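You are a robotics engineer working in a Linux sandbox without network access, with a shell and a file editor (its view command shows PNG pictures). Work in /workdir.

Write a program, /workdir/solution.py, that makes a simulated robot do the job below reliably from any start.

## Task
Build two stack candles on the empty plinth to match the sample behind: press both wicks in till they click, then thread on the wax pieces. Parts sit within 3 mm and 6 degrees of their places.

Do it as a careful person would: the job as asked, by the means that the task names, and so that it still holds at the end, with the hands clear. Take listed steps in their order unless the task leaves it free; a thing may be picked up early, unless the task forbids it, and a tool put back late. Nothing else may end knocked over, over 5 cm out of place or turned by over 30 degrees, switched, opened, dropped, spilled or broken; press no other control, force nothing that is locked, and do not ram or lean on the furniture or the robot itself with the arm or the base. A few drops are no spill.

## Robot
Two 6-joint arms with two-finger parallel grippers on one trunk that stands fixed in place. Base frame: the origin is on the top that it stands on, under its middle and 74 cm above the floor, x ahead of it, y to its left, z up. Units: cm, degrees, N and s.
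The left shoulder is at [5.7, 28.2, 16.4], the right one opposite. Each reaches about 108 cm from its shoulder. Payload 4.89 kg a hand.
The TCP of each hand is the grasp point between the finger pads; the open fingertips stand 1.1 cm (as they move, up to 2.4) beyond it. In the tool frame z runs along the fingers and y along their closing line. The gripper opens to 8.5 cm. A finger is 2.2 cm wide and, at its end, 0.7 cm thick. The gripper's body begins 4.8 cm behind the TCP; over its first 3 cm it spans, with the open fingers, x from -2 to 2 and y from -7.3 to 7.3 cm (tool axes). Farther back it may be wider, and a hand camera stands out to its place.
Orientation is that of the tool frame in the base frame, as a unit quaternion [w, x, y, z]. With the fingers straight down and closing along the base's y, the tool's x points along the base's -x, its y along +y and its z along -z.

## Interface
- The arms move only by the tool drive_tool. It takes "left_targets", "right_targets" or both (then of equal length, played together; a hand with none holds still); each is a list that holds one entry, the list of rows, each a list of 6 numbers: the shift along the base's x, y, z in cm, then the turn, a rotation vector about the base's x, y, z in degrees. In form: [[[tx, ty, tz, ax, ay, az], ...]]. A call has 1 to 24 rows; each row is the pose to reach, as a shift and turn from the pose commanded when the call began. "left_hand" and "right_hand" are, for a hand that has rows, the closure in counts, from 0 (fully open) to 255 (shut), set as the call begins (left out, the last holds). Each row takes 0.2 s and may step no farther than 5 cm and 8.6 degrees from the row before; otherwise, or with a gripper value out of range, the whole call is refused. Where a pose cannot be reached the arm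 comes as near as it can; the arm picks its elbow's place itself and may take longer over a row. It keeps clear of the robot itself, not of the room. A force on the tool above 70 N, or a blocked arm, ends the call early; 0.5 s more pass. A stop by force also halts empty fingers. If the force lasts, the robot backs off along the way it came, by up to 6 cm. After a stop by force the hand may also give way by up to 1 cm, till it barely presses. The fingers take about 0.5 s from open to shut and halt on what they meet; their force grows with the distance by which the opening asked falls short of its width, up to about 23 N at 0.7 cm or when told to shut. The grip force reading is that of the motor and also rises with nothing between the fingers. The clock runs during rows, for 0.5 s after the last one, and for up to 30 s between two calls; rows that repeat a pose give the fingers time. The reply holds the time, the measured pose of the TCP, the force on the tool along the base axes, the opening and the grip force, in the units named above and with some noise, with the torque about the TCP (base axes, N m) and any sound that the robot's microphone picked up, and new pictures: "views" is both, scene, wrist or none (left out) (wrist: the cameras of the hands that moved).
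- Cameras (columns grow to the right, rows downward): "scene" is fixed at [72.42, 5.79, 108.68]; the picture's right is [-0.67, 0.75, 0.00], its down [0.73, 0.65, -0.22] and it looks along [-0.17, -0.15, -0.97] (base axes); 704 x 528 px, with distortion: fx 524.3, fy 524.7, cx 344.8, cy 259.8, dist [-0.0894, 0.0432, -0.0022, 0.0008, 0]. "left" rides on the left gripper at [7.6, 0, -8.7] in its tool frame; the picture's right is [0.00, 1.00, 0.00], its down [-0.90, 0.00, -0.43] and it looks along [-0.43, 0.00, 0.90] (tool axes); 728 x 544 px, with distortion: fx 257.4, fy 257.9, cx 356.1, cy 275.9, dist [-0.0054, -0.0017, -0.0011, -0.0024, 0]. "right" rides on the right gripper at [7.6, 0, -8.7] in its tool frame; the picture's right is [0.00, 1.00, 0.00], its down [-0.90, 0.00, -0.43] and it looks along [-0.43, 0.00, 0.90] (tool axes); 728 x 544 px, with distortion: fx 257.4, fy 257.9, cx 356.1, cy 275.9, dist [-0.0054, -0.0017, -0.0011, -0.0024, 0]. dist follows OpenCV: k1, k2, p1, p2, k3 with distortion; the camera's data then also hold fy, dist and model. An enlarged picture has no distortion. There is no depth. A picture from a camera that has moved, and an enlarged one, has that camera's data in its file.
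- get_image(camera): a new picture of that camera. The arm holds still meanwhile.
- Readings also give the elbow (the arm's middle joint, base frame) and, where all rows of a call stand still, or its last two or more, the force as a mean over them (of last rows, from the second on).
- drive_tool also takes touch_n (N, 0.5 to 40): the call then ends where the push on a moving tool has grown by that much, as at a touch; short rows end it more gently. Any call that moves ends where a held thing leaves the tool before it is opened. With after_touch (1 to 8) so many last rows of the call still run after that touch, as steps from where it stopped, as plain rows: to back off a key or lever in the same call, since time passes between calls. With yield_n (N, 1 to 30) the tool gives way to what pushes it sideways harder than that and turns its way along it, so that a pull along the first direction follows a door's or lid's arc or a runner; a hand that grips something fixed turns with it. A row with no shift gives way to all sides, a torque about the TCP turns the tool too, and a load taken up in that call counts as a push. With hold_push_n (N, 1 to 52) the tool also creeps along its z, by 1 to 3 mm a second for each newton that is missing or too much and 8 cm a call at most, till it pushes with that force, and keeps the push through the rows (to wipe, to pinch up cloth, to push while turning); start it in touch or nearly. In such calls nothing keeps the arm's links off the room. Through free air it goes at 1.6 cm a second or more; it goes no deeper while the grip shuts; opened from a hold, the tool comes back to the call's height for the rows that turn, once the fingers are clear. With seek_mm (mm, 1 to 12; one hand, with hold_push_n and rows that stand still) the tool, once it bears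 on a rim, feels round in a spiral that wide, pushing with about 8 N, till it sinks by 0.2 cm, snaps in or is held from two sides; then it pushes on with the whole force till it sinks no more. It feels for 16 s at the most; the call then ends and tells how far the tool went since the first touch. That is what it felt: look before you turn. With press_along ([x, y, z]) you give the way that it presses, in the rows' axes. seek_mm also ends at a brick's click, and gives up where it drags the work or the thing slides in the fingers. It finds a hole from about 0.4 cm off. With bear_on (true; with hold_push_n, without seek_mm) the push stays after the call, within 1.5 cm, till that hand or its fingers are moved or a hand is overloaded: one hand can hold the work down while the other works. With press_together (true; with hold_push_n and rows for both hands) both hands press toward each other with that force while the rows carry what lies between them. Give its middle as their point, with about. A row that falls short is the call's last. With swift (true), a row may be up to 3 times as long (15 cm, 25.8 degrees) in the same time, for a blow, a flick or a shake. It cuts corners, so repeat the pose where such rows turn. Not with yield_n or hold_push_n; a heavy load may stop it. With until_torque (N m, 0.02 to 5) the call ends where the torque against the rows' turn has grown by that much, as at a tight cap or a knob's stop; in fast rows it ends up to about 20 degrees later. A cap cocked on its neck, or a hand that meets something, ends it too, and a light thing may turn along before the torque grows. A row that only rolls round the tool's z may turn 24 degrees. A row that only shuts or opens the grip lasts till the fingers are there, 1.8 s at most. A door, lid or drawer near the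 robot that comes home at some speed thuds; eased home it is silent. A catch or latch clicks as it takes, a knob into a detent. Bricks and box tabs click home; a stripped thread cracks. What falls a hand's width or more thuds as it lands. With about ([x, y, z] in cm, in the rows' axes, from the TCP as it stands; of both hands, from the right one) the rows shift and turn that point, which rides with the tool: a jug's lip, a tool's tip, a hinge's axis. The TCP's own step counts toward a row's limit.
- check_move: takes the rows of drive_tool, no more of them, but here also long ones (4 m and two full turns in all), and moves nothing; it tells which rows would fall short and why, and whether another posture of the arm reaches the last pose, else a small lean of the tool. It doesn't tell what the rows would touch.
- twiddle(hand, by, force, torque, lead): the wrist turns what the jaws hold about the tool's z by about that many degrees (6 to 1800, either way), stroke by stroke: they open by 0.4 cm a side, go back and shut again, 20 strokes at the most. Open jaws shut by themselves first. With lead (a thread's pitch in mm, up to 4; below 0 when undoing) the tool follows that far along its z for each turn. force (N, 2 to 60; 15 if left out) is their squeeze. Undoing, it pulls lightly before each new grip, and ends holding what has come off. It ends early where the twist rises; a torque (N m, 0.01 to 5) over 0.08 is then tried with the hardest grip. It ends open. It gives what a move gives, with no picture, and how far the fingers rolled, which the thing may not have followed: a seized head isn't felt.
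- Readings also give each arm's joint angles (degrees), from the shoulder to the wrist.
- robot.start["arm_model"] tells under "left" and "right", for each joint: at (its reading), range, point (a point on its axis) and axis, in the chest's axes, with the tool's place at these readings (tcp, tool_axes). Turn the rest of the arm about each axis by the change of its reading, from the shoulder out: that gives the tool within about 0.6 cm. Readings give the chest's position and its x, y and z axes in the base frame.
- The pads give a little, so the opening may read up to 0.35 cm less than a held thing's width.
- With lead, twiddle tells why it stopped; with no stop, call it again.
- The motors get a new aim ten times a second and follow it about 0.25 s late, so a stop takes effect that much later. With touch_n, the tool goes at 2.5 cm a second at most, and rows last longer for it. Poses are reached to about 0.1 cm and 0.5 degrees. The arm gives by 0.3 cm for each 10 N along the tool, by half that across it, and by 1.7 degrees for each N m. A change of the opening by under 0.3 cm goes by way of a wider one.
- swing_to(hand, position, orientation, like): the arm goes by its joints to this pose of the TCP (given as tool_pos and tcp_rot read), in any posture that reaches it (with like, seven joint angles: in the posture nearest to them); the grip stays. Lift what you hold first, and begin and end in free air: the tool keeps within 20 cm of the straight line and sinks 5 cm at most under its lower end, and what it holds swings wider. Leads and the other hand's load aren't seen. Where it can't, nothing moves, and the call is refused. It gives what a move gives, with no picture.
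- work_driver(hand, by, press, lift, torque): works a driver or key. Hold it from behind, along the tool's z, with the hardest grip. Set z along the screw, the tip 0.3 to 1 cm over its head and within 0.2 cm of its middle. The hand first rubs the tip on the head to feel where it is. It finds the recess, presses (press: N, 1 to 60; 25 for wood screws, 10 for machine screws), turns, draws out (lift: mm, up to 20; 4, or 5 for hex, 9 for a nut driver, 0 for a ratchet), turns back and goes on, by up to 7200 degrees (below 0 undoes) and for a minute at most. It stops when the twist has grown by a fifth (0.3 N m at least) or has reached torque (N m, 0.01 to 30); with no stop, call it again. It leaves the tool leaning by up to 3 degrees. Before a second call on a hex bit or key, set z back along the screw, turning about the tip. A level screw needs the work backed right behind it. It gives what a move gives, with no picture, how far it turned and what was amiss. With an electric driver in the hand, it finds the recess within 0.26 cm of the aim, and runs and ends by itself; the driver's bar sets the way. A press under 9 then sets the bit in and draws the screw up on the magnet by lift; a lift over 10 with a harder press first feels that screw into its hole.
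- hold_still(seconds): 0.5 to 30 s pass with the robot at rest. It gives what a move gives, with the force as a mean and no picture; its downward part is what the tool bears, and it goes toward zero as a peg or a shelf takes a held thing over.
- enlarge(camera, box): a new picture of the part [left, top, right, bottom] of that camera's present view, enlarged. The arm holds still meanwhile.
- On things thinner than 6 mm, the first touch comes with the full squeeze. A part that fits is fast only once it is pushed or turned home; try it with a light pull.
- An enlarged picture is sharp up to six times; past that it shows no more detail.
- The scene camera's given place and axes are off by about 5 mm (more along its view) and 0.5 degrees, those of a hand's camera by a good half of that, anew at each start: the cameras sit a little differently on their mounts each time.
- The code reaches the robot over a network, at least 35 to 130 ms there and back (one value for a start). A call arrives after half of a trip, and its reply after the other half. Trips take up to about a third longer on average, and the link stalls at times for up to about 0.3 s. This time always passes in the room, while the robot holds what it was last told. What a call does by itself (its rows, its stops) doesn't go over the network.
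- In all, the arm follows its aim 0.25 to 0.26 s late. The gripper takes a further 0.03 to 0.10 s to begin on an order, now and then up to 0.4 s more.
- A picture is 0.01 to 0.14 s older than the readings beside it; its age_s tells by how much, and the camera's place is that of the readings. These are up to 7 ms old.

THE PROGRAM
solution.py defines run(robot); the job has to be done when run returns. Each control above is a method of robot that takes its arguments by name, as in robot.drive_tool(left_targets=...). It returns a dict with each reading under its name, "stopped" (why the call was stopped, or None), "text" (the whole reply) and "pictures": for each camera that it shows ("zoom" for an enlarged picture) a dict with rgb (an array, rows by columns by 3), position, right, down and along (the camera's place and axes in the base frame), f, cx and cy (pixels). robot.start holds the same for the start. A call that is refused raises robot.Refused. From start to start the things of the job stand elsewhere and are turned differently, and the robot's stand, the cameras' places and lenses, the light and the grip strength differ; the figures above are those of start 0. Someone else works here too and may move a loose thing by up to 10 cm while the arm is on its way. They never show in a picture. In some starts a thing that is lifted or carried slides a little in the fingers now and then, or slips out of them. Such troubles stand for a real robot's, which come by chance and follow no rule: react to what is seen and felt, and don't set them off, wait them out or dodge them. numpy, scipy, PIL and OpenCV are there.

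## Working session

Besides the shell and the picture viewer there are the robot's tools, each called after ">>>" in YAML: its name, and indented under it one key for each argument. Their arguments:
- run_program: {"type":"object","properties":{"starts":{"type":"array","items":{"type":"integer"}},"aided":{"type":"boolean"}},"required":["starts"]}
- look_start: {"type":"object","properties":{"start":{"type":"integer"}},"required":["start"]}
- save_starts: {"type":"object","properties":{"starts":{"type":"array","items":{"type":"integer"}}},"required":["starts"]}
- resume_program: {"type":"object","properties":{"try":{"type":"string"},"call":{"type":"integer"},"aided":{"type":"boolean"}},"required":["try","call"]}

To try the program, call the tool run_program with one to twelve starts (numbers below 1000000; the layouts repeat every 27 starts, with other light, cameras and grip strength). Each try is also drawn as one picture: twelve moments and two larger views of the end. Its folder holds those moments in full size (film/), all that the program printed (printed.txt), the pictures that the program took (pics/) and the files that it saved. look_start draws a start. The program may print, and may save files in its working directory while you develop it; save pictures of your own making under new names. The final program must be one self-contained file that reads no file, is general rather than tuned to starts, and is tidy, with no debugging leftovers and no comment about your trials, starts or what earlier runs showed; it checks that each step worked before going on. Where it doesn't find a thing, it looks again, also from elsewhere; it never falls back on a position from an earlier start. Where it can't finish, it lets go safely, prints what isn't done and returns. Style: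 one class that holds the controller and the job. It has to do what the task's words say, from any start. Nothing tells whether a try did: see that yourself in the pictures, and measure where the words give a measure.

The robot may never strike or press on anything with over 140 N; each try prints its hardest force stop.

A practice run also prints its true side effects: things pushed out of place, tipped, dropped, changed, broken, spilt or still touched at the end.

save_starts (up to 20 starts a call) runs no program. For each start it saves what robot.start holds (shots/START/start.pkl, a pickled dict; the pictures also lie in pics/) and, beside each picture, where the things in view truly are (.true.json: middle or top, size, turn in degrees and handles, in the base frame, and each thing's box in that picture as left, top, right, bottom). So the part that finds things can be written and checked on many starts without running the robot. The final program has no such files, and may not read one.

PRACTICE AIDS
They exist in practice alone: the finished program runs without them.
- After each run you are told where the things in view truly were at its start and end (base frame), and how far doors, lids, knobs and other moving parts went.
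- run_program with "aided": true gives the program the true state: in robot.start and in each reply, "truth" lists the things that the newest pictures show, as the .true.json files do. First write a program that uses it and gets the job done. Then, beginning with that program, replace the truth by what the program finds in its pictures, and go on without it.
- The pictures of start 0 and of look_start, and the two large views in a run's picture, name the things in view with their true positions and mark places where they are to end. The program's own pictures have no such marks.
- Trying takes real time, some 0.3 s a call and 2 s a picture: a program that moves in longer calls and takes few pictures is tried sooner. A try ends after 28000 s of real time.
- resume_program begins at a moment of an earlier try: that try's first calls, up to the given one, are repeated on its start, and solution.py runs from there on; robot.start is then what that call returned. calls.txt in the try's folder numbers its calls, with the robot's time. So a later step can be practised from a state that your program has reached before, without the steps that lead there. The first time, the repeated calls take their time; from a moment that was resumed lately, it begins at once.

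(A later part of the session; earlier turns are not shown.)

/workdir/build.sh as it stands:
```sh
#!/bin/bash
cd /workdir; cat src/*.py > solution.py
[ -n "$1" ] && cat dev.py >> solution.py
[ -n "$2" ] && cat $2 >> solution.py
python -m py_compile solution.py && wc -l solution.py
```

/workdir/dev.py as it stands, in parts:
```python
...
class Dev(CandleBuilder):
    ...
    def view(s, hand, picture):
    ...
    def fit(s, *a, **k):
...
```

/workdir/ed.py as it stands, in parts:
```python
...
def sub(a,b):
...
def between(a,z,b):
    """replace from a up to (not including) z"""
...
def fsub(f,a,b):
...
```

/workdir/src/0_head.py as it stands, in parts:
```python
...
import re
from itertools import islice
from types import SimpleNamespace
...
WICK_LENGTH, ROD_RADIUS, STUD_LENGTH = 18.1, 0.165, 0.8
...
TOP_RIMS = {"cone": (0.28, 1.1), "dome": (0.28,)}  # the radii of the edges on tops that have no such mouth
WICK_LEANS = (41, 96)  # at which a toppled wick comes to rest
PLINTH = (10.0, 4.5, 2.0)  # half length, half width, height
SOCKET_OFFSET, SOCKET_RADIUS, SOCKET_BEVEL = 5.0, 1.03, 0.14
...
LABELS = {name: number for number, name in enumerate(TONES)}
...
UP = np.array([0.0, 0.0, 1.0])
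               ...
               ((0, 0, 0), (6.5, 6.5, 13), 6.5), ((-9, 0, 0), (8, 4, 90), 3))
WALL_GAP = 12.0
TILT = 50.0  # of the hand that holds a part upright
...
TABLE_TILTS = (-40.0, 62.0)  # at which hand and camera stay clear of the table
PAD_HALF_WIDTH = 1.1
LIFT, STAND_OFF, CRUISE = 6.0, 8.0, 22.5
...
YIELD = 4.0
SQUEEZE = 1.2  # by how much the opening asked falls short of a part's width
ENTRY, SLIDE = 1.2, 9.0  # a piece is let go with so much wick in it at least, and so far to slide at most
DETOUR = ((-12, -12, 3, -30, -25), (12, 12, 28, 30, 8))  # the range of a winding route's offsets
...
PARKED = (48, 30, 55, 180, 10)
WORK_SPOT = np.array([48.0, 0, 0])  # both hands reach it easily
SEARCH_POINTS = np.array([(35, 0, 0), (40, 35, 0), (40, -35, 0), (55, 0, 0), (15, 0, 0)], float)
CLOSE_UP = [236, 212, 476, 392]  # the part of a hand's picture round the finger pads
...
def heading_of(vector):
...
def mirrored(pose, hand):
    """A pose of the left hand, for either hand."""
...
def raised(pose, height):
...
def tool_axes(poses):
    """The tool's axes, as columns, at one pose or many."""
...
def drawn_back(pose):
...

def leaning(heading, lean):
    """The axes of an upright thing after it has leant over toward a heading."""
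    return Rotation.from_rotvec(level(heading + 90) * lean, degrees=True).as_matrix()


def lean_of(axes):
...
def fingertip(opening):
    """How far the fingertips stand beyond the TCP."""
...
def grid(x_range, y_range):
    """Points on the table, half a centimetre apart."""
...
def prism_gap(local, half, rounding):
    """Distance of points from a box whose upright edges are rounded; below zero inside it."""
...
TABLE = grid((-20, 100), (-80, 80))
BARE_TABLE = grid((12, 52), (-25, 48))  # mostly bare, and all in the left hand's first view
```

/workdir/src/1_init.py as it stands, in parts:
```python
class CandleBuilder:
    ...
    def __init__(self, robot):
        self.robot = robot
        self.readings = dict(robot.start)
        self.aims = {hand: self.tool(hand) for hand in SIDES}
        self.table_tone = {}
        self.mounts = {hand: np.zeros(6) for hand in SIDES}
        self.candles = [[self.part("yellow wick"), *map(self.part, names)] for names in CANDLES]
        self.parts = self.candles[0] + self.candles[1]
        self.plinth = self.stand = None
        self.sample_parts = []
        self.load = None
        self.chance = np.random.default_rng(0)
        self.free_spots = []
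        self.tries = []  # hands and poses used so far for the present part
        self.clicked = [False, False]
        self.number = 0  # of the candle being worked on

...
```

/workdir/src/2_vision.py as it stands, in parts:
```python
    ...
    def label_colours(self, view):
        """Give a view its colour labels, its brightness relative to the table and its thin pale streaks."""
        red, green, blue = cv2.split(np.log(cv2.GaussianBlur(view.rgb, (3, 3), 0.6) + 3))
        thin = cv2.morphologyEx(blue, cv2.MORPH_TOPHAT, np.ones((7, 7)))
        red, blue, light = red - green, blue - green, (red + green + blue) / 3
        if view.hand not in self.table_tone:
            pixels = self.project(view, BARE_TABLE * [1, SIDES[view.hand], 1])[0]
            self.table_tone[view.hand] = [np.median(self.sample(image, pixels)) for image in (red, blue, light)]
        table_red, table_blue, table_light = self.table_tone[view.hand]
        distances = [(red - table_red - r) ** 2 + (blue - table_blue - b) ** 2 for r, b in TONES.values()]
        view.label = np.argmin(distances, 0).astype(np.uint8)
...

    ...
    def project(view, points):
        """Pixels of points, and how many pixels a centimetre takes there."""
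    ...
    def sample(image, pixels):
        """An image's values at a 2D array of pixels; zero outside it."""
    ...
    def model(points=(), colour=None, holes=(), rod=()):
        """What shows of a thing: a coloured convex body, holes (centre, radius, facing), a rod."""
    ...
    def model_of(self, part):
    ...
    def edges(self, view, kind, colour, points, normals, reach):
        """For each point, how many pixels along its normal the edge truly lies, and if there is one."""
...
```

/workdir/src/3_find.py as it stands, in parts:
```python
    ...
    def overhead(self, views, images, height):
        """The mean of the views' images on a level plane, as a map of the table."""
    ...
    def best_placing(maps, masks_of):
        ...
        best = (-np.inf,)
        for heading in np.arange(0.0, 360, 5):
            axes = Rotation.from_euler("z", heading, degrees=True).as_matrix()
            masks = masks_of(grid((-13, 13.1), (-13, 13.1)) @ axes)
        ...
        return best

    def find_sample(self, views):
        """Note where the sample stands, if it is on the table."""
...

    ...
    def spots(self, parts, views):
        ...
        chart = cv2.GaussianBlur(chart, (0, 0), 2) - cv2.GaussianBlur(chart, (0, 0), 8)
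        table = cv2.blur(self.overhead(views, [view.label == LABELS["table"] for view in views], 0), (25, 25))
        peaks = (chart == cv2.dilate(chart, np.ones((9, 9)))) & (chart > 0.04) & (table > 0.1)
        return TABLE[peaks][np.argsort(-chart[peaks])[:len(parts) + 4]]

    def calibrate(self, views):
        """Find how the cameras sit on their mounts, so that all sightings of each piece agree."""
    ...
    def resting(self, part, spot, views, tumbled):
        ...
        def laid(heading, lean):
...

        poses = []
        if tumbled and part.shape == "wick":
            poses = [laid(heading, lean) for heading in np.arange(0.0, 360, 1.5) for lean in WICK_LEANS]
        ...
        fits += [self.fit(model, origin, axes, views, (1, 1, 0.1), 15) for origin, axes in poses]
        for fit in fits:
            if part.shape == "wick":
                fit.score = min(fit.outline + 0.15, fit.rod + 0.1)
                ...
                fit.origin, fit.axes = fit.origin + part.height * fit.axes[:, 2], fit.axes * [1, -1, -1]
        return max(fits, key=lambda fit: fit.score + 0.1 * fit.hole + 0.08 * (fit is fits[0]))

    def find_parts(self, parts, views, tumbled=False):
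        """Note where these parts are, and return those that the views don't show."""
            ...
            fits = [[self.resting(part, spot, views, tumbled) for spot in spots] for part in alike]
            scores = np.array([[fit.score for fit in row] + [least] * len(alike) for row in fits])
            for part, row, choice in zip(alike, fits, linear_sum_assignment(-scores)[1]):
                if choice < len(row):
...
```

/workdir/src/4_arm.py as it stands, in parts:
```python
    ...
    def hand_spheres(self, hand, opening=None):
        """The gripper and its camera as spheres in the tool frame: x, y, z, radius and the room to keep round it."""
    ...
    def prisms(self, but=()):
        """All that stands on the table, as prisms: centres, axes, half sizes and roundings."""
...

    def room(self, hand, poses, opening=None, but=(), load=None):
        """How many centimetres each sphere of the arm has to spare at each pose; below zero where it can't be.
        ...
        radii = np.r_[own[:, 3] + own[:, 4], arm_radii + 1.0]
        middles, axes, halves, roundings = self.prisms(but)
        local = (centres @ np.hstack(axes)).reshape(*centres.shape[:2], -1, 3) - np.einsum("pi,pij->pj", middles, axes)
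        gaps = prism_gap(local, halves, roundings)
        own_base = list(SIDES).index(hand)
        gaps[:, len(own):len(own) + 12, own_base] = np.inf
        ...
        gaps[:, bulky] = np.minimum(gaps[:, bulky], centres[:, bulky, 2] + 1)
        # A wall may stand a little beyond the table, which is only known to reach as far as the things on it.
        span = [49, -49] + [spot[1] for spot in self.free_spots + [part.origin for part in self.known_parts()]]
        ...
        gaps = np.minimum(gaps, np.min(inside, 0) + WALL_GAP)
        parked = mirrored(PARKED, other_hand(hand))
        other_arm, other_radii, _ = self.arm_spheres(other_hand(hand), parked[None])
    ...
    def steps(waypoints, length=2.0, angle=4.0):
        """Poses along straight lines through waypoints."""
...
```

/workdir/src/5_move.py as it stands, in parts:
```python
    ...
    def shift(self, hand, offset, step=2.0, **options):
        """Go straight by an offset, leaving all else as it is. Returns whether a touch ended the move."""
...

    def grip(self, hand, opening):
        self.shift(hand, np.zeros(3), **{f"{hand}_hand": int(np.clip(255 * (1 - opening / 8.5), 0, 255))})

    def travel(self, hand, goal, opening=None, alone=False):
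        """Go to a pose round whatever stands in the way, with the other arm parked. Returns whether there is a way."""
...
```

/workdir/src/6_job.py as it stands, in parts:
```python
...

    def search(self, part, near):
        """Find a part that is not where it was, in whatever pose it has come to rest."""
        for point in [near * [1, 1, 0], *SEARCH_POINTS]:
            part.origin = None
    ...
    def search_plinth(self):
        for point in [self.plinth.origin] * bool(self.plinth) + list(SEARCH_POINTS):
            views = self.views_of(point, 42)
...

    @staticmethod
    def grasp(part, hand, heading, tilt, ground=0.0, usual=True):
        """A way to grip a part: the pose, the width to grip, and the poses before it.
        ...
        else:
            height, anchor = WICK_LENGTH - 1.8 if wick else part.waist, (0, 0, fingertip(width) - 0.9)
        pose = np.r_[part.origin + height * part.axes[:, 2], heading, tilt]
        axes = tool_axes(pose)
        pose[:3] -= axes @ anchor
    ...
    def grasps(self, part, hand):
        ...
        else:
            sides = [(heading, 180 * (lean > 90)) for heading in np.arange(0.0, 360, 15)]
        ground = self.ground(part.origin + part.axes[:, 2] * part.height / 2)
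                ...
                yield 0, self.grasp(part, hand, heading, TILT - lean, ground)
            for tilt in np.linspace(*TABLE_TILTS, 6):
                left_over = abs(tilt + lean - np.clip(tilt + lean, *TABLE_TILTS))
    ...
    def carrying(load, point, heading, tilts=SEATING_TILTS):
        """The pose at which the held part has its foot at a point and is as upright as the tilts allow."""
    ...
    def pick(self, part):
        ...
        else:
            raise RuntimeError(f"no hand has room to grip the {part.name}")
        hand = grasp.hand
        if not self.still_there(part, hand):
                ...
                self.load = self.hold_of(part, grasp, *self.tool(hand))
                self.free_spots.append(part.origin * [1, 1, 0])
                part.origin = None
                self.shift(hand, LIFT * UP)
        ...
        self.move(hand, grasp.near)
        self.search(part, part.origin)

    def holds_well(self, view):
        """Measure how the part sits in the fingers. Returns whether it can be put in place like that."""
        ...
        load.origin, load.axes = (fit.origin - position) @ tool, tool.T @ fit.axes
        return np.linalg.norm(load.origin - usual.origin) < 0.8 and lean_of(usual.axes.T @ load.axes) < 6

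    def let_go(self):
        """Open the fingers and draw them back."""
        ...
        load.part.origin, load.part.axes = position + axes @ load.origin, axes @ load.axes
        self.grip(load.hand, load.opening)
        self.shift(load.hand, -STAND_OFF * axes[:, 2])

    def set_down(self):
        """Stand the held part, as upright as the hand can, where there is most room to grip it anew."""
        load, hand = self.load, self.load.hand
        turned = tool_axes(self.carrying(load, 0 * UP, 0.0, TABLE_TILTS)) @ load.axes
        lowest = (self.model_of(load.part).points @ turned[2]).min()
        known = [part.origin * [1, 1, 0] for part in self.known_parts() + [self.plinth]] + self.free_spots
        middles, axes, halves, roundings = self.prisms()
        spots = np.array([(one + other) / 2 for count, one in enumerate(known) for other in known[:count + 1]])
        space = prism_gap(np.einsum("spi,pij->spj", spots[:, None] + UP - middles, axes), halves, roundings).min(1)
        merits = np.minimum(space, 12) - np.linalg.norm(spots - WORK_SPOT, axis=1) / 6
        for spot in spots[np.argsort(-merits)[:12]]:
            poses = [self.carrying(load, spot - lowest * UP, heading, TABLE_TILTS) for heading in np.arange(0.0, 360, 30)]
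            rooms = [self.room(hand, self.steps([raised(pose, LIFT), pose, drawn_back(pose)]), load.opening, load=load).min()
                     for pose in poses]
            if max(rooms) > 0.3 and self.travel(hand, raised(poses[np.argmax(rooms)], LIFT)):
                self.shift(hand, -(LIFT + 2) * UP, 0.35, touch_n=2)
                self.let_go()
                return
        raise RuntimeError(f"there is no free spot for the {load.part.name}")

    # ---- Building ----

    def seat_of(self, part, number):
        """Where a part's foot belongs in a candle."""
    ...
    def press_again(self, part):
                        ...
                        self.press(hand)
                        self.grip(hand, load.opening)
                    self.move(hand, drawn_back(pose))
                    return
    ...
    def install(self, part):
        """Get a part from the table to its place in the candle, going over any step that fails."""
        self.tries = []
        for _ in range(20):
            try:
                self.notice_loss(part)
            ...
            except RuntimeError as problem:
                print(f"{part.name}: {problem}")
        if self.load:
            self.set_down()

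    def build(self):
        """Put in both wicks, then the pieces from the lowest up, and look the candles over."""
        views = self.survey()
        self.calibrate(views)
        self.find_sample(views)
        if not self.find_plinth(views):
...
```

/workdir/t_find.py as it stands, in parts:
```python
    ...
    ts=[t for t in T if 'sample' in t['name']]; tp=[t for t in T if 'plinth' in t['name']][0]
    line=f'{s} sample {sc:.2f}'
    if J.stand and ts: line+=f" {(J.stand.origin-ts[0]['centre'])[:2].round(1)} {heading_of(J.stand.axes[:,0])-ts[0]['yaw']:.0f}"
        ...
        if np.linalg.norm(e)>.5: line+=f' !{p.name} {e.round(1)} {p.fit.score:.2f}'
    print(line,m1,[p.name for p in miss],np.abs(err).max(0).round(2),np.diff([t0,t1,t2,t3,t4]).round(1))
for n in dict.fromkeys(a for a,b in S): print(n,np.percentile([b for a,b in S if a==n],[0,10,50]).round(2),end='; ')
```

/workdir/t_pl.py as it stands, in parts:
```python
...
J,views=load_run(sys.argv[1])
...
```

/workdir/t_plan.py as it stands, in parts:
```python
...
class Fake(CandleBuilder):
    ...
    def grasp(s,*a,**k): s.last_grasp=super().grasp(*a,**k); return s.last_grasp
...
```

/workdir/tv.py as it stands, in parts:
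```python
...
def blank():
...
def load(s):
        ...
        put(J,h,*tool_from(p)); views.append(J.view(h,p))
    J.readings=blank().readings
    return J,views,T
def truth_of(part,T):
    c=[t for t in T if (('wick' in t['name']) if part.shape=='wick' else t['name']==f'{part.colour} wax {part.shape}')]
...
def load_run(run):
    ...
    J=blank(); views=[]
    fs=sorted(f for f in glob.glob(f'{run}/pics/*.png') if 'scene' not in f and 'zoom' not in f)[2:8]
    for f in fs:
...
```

```bash
cd /workdir; grep -A60 "== purple dome" runs/028_start3/log.txt | cut -c1-200 | awk '!/check/ || NR%8==0' | head -20; grep -A16 "== orange cone" runs/028_start14/log.txt | cut -c1-170; grep -A6 "== blue disc" runs/028_start16/log.txt | cut -c1-170;  grep -A8 "== pink ball" runs/028_start5/log.txt | cut -c1-170; tail -12 runs/028_start9/log.txt | cut -c1-170
```

```text
[295|422] == purple dome 1
[295|422]  grasp [46.4 13.8  0. ] right True [150.  50.] room 3.8
[298|428]  look True moved [ 0.03  0.04 -0.  ] err [ 0.06 -0.15 -0.  ] tilt 0.0/0 score 0.75
[303|436]    STOPPED stopped in row 2 (right hand): the held thing left the tool; the commanded pose is now the measured one
[304|437]  search [47.4 13.3  9. ]
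[319|451]    check right hand would fall short: row 6, 7, 8, 9, 10 (row 6: joint 6 at its end (1 is at the shoulder); short by 1.9 cm and 152.0 degrees; another posture 
[327|451]    check right hand would fall short: row 6, 7, 8, 9, 10 (row 6: joint 6 at its end (1 is at the shoulder); short by 0.6 cm and 162.0 degrees; another posture 
[335|451]    check right hand would fall short: row 6, 7, 8, 9, 10, 11 (row 6: joint 6 at its end (1 is at the shoulder); short by 1.5 cm and 141.0 degrees; another post
[343|451]    check right hand would fall short: row 6, 7, 8, 9 (row 6: joint 6 at its end (1 is at the shoulder); short by 1.6 cm and 168.0 degrees; another posture of t
[351|451]    check right hand would fall short: row 6, 7, 8, 9 (row 6: joint 6 at its end (1 is at the shoulder); short by 2.7 cm and 161.0 degrees; another posture of t
[358|467]  found [46.4 13.8 -0. ] err [-0.1  -0.14 -0.  ] tilt 0.0/0 score 0.70
[358|467]  grasp [46.4 13.8 -0. ] left True [210.  50.] room 4.2
[365|479]  look True moved [0.21 0.06 0.  ] err [ 0.12 -0.08 -0.  ] tilt 0.0/0 score 0.85
[373|493]  hold True d [ 0.14  0.13 -0.02] lean [ 0.1 -0.6] o 0.85 h 0.76 r 0.00 w 3.13 err [ 0.11 -0.03  0.01] tilt 0.7/0
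[373|493]  target [30.23 -9.39 19.3 ] off [0.13 0.04] lean 0.0 h 0.00 r 0.67 heading 210 [([30.1, -9.3, 10.3], 0)]
[377|498]  align 3 [ 0.01 -0.02] [31.29 -8.68 23.33] lean 0.1
[378|500]    heard pop
[380|505]    touch 2.5 True [31.3, -8.63, 18.68] [-0.4, 0.3, 0.5] 3.1
[386|510]  pressed 6 18.61 [1.3, 0.7, 11.5] [-0.17, 0.01, -0.02]
[386|510]  let go at [0.21 0.03 0.03]
[283|414] == orange cone 0
[283|414]  grasp [16.3 38.2  0. ] left True [165.  50.] room 1.3
[287|420]  look True moved [ 0.11  0.09 -0.  ] err [-0.12 -0.06 -0.  ] tilt 0.0/0 score 0.87
[291|427]    check left hand would fall short: row 1 (row 1: the arm would meet the robot's body; short by 20.4 cm and 0.0 degrees; another posture of the arm reaches th
[292|427]    check left hand would fall short: row 1, 2 (row 1: the arm would meet the robot's body; short by 13.2 cm and 0.0 degrees; another posture of the arm reaches
[293|427]    check left hand would fall short: row 1, 2 (row 1: the arm would meet the robot's body; short by 13.2 cm and 0.0 degrees; another posture of the arm reaches
[294|427]    check left hand would fall short: row 1, 2 (row 1: the arm would meet the robot's body; short by 13.2 cm and 0.0 degrees; another posture of the arm reaches
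[295|427]    check left hand would fall short: row 1, 2, 3 (row 1: the arm would meet the robot's body; short by 13.2 cm and 0.0 degrees; another posture of the arm reac
[301|438]  hold True d [ 0.18  0.02 -0.04] lean [ 0.1 -0.4] o 0.15 h 0.84 r 0.00 w 4.21 err [-0.03  0.03  0.04] tilt 0.6/0
[301|438]  target [44.29  3.2  19.3 ] off [0.04 0.02] lean 0.0 h 0.00 r 0.92 heading 165 [([44.3, 3.2, 10.3], 0)]
[304|442]  align 2 [ 0.01 -0.02] [45.47  2.87 23.1 ] lean 0.5
[305|444]  let go at [0.01 0.02 4.95]
[308|447]  seated True 0 err [-0.15 -0.02  0.  ] tilt 0.0/0
[308|447] == purple dome 1
[308|447]  grasp [57.2 19.3  0. ] left True [195.  50.] room 3.6
[312|452]  look True moved [ 0.   -0.03  0.  ] err [-0.04 -0.09  0.  ] tilt 0.0/0 score 0.86
[320|464]  hold True d [-0.06  0.01 -0.09] lean [-0.1 -0.9] o 0.77 h 0.73 r 0.00 w 3.08 err [-0.09 -0.03  0.03] tilt 1.0/0
[174|251] == blue disc 1
[174|251]  grasp [16.7 33.9 -0. ] right True [180.  50.] room 1.5
[178|257]  look True moved [-0.08  0.22  0.  ] err [ 0.12  0.14 -0.  ] tilt 0.0/0 score 0.84
[188|271]  hold True d [-0.3  -0.18 -0.58] lean [0.1 0.6] o 0.68 h 0.73 r 0.00 w 5.26 err [ 0.09  0.19 -0.43] tilt 0.3/4
[188|271]  target [11.55  3.6  19.3 ] off [-0.15  0.12] lean 0.0 h 0.00 r 0.92 heading 165 [([11.4, 3.5, 10.3], 0)]
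[192|276]  align 3 [ 0.02 -0.  ] [12.07  3.31 23.64] lean 0.3
[193|278]    heard pop
[121|161] == pink ball 0
[121|161]  grasp [41.6 10.1  0. ] right True [270.  50.] room 2.6
[125|166]  look True moved [-0.01  0.13 -0.  ] err [-0.11  0.15 -0.  ] tilt 0.0/0 score 0.88
[129|174]  search [41.6 10.2 -0. ]
[144|192]  found [48.7 15.  -0. ] err [-0.13  0.04 -0.  ] tilt 0.0/0 score 0.83
[144|192]  grasp [48.7 15.  -0. ] right True [300.  50.] room 1.9
[147|197]  look True moved [-0.03  0.01  0.  ] err [-0.16  0.05 -0.  ] tilt 0.0/0 score 0.91
[155|210]  hold True d [ 0.13 -0.2  -0.14] lean [-0.1  0.9] o 0.82 h 0.81 r 0.00 w 4.08 err [-0.15  0.16 -0.06] tilt 0.9/1
[155|210]  target [ 26.15 -13.61  19.3 ] off [-0.04  0.02] lean 0.0 h 0.00 r 0.92 heading 255 [([26.3, -13.7, 10.3], 0)]
[197|280]  grasp [ 41.3 -21.2   0. ] right True [225.  50.] room 3.3
[202|287]  look True moved [ 0.14  0.07 -0.  ] err [ 0.03 -0.06  0.  ] tilt 0.0/0 score 0.89
[206|295]  search [ 41.4 -21.2   0. ]
[222|314]  found [ 47.2 -21.1  -0. ] err [ 0.02 -0.06 -0.  ] tilt 0.0/0 score 0.71
[222|314]  grasp [ 47.2 -21.1  -0. ] right True [270.  50.] room 2.9
[226|323]  look True moved [0.  0.1 0. ] err [0.02 0.04 0.  ] tilt 0.0/0 score 0.89
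[235|338]  hold True d [-0.    0.14 -0.02] lean [ 0.2 -0.7] o 0.70 h 0.70 r 0.00 w 3.14 err [ 0.06 -0.1  -0.02] tilt 0.6/0
[235|338]  target [ 29.24 -16.49  19.3 ] off [ 0.24 -0.02] lean 0.0 h 0.00 r 0.61 heading 165 [([29.2, -16.4, 10.3], 0)]
[240|344]  align 4 [-0.02  0.  ] [ 30.35 -16.67  23.4 ] lean 0.3
[241|346]  let go at [ 0.23 -0.03  2.18]
[244|349]  seated True 0 err [-0.2  -0.06 -0.  ] tilt 0.0/0
[250|354]  seated True 6 err [-0.2  -0.06 -0.  ] tilt 0.0/0
```

```bash
cd /workdir; python - <<'E'
from ed import *
# table tone and table rectangle
between('            pixels = self.project(view, BARE_TABLE','        table_red, table_blue','''            # Of all that fills much of the middle of the first view, the table is warmest in colour.
            pixels = self.project(view, grid((10, 50), (-35, 35)))[0]
            tones = np.array([self.sample(image, pixels).ravel() for image in (red, blue, light)])
            warmth = tones[0] - tones[1]
            self.table_tone[view.hand] = np.median(tones[:, abs(warmth - np.percentile(warmth, 80)) < 0.12], 1)
''')
sub("BARE_TABLE = grid((12, 52), (-25, 48))  # mostly bare, and all in the left hand's first view\n","")
sub('''    def find_sample(self, views):''','''    def find_table(self, views):
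        """Note the table's rectangle, with its x axis along the longer sides."""
        bare = self.overhead(views, [view.label == LABELS["table"] for view in views], 0) > 0.5
        bare = cv2.morphologyEx(np.uint8(bare), cv2.MORPH_OPEN, np.ones((13, 13)))
        if not bare.any():
            raise RuntimeError("the table is not in sight")
        centre, size, heading = cv2.minAreaRect(np.float32(TABLE[bare > 0][:, :2]))
        self.table = SimpleNamespace(origin=np.r_[centre, 0], axes=turned(heading + 90 * (size[1] > size[0])),
                                     half=np.array([max(size), min(size), np.inf]) / 2)

    def inset(self, points):
        """How far points lie inside the table's edges."""
        return -prism_gap((points - self.table.origin) @ self.table.axes, self.table.half, 0)

    def find_sample(self, views):''')
sub('axes = Rotation.from_euler("z", heading, degrees=True).as_matrix()','axes = turned(heading)')
sub('''def leaning(heading, lean):''','''def turned(heading):
    """The axes of an upright thing whose x axis has a heading."""
    return Rotation.from_euler("z", heading, degrees=True).as_matrix()


def leaning(heading, lean):''')
sub('''        table = cv2.blur(self.overhead(views, [view.label == LABELS["table"] for view in views], 0), (25, 25))
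''','')
sub('(chart > 0.04) & (table > 0.1)','(chart > 0.04) & (self.inset(TABLE) > 0)')
sub('self.plinth = self.stand = None','self.table = self.plinth = self.stand = None')
sub('''        self.calibrate(views)
''','''        self.find_table(views)
        self.calibrate(views)
''')
between("        # A wall may stand a little beyond the table, which","        parked = mirrored(PARKED, other","""        # A wall may stand a little beyond either end of the table, or behind the robot.
        to_end = self.table.half[0] - abs((centres - self.table.origin) @ self.table.axes[:, 0])
        gaps = np.minimum(gaps, np.minimum(to_end, centres[..., 0] + 10) + WALL_GAP)
""")
sub('WALL_GAP = 12.0','WALL_GAP = 10.0')
sub('        self.free_spots = []\n','')
sub('                self.free_spots.append(part.origin * [1, 1, 0])\n','')
sub('''    def room(self, hand''','''    def gaps(self, points, but=()):
        """The distance of each point from each thing on the table, save those in but."""
        middles, axes, halves, roundings = self.prisms(but)
        local = (np.float32(points) @ np.hstack(axes)).reshape(*points.shape[:-1], -1, 3)
        return prism_gap(local - np.einsum("pi,pij->pj", middles, axes), halves, roundings)

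    def room(self, hand''')
between('''        middles, axes, halves, roundings = self.prisms(but)
        local = (centres @''','        own_base =','        gaps = self.gaps(centres, but)\n')
sub("SEARCH_POINTS = np.array([(35, 0, 0), (40, 35, 0), (40, -35, 0), (55, 0, 0), (15, 0, 0)], float)",
    "SEARCH_POINTS = np.array([(0, 0, 0), (38, 0, 0), (-38, 0, 0), (0, 20, 0), (0, -20, 0)])  # in the table's frame")
sub('WORK_SPOT = np.array([48.0, 0, 0])','WORK_SPOT = np.array([44.0, 0, 0])')
sub('for point in [near * [1, 1, 0], *SEARCH_POINTS]:','for point in [near * [1, 1, 0], *self.search_points()]:')
sub('+ list(SEARCH_POINTS):','+ self.search_points():')
sub('''    def search(self, part, near):''','''    def search_points(self):
        return list(self.table.origin + SEARCH_POINTS @ self.table.axes.T)

    def search(self, part, near):''')
# resting poses
sub("WICK_LEANS = (41, 96)  # at which a toppled wick comes to rest\n",'''# The leans at which a toppled part comes to rest.
RESTING_LEANS = {"disc": (90,), "ball": (60, 90), "spindle": (90,), "drum": (90,),
                 "cone": (120, 180), "dome": (100, 180), "wick": (41, 96)}
''')
between('        poses = []\n        if tumbled','        for fit in fits:\n            if part.shape == "wick":','''        poses = [(heading, lean) for lean in RESTING_LEANS[part.shape] * tumbled
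                 for heading in np.arange(0.0, 360 if lean < 180 else 1, 1.5 if part.shape == "wick" else 45)]
        if tumbled and part.shape == "wick":
            rods = np.array([origin + model.rod[:, None] * axes[:, 2] for origin, axes in starmap(laid, poses)])
            streaks = sum(self.sample(view.streaks, self.project(view, rods)[0]).mean(1) for view in views)
            poses = [poses[streaks.argmax()]]
        fits = [self.fit(model, *laid(heading, lean), views, (1.5, 1.5, 0), np.multiply((0, 3, 25), lean % 180 > 0),
                         (1.2, 0.8, 0.5, 0.3, 0.15, 0.1), turned(heading)) for heading, lean in [(0.0, 0), *poses]]
''')
sub('from itertools import islice','from itertools import islice, starmap')
sub('fit.score + 0.1 * fit.hole + 0.08 * (fit is fits[0]))','fit.score + 0.25 * fit.hole + 0.05 * (fit is fits[0]))')
between('            scores = np.array([[fit.score for fit in row]','            for part, row, choice in zip','''            scores = np.array([[self.credit(part, fit, alike) for fit in row] + [least] * len(alike)
                               for part, row in zip(alike, fits)])
''')
sub('''    def find_parts(self''','''    def credit(self, part, fit, sought):
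        """A fit's score; less if it lies far from where the part was last, none if it lies in another thing."""
        if self.gaps(fit.origin + fit.axes[:, 2] * part.height / 2, sought).min() < 0.3:
            return 0.0
        return fit.score - (0 if part.origin is None else np.linalg.norm(fit.origin - part.origin) / 200)

    def find_parts(self''')
# flipping
sub('''PAD_HALF_WIDTH = 1.1''','''FLIP_TILTS = (-62.0, 70.0)  # the same with the fingertips a little above the table, to turn a part over
PAD_HALF_WIDTH = 1.1''')
sub('''        else:
            height, anchor = WICK_LENGTH - 1.8 if wick else part.waist, (0, 0, fingertip(width) - 0.9)
''','''        elif wick:
            height, anchor = WICK_LENGTH - 1.8, (0, 0, fingertip(width) - 0.9)
        else:
            height, anchor = part.waist, (-0.78 * np.sin(np.radians(tilt)), 0, fingertip(width) - 0.5)
''')
sub('''            sides = [(heading, 180 * (lean > 90)) for heading in np.arange(0.0, 360, 15)]''','''            sides = [(heading, -180 * (lean > 90)) for heading in np.arange(0.0, 360, 15)]''')
between('            for tilt in np.linspace(*TABLE_TILTS, 6):','    @staticmethod\n    def hold_of','''            for tilt in (*np.linspace(*TABLE_TILTS, 6), FLIP_TILTS[1]):
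                left_over = abs(tilt + lean - np.clip(tilt + lean, *TABLE_TILTS))
                cost = 3.5 + left_over / 20 + 6 * (left_over > 72)
                yield cost, self.grasp(part, hand, heading, tilt, ground, usual=False)

''')
between('    def set_down(self):','    # ---- Building','''    def set_down(self):
        """Stand the held part, as upright as the hand can, where there is most room to grip it anew."""
        load, hand = self.load, self.load.hand
        pose = self.carrying(load, 0 * UP, 0.0, TABLE_TILTS)
        if lean_of(tool_axes(pose) @ load.axes) > 35:
            pose = self.carrying(load, 0 * UP, 0.0, FLIP_TILTS)
        spheres, up = self.hand_spheres(hand), tool_axes(pose)[2]
        lowest = -(spheres[:, :3] @ up - spheres[:, 3]).min()  # the TCP's height when the hand is just clear of the table
        pose[2] = max(pose[2] - (self.model_of(load.part).points @ (up @ load.axes)).min(), lowest)
        spots = TABLE[::10, ::10].reshape(-1, 3)
        space = np.minimum(self.gaps(spots + UP).min(1), self.inset(spots) - 4)
        for spot in spots[np.argsort(np.linalg.norm(spots - WORK_SPOT, axis=1) / 6 - space.clip(None, 12))[:15]]:
            poses = [np.r_[spot + turned(heading) @ pose[:3], heading, pose[4]] for heading in np.arange(0.0, 360, 30)]
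            paths = [self.steps([raised(low, LIFT), low, drawn_back(low)]) for low in poses]
            rooms = np.array([self.room(hand, path, load.opening, load=load).clip(None, 3).min(1).mean() for path in paths])
            for path in (paths[number] for number in np.argsort(-rooms)[:3]):
                if self.room(hand, path, load.opening, load=load).min() > 0 and self.travel(hand, path[0]):
                    self.shift(hand, (max(pose[2] - 2, lowest) - path[0][2]) * UP, 0.35, touch_n=2)
                    self.let_go()
                    return
        raise RuntimeError(f"there is no free spot for the {load.part.name}")

''')
sub('''    def grip(self, hand, opening):
        self.shift(hand, np.zeros(3), **{f"{hand}_hand": int(np.clip(255 * (1 - opening / 8.5), 0, 255))})''','''    def grip(self, hand, opening, **options):
        self.shift(hand, np.zeros(3), **{f"{hand}_hand": int(np.clip(255 * (1 - opening / 8.5), 0, 255))}, **options)''')
sub('''        self.grip(load.hand, load.opening)
''','''        self.grip(load.hand, load.opening, yield_n=YIELD)
''')
sub('''                        self.grip(hand, load.opening)
''','''                        self.grip(hand, load.opening, yield_n=YIELD)
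''')
sub('ENTRY, SLIDE = 1.2, 9.0','ENTRY, SLIDE = 1.2, 8.5')
sub('np.linalg.norm(load.origin - usual.origin) < 0.8','np.linalg.norm(load.origin - usual.origin) < 0.6')
sub('''        else:
            raise RuntimeError(f"no hand has room to grip the {part.name}")''','''        else:
            self.search(part, part.origin)
            raise RuntimeError(f"no hand has room to grip the {part.name}")''')
sub('''        self.tries = []
        for _ in range(20):
            try:''','''        self.tries, problems = [], 0
        for _ in range(30):
            try:''')
sub('''                print(f"{part.name}: {problem}")
''','''                print(f"{part.name}: {problem}")
                problems += 1
                if problems == 8:
                    break
''')
fsub('tv.py','''    J.readings=blank().readings
    return J,views,T''','''    J.readings=blank().readings; J.find_table(views)
    return J,views,T''')
fsub('tv.py','''    J.readings=blank().readings
    return J,views
''','''    J.readings=blank().readings; J.find_table(views)
    return J,views
''')
fsub('tv.py',"and 'zoom' not in f)[2:8]","and 'zoom' not in f and '/000_' not in f)[:6]")
fsub('t_find.py',"line=f'{s} sample","line=f'{s} {J.table.origin[:2].round()} {heading_of(J.table.axes[:,0]):.0f} {J.table.half[:2].round()} sample")
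fsub('t_find.py',",np.diff([t0,t1,t2,t3,t4]).round(1)","")
E
./build.sh dev; rm /tmp/world*.pkl;  (python t_find.py "range(27,54)" > /tmp/f0.txt 2>&1 & python t_plan.py "range(27,54)" > /tmp/p1.txt 2>&1; wait); paste <(cut -c1-48 /tmp/f0.txt | head -27) <(head -27 /tmp/f0.txt | sed 's/.*plinth.*\] -\?[0-9]* //') <(cut -d' ' -f2- /tmp/p1.txt | cut -c1-85) | sed 's/  */ /g'
```

```text
1327 solution.py
Traceback (most recent call last):	Traceback (most recent call last):	(most recent call last):
 File "/workdir/t_find.py", line 15, in <module	 File "/workdir/t_find.py", line 15, in <module>	 File "/workdir/t_plan.py", line 49, in <module>
 print(line,m1,[p.name for p in miss],np.abs(	 print(line,m1,[p.name for p in miss],np.abs(err).max(0).round(2))	 for part,J.number in sorted(steps,key=lambda st:J.seat_of(*st)[2]): J.install(part
ValueError: zero-size array to reduction operati	ValueError: zero-size array to reduction operation maximum which has no identity	 ~~~~~~~~~^^^^^
		 File "<string>", line 1046, in seat_of
		 File "<string>", line 500, in socket
		'NoneType' object has no attribute 'origin'
```

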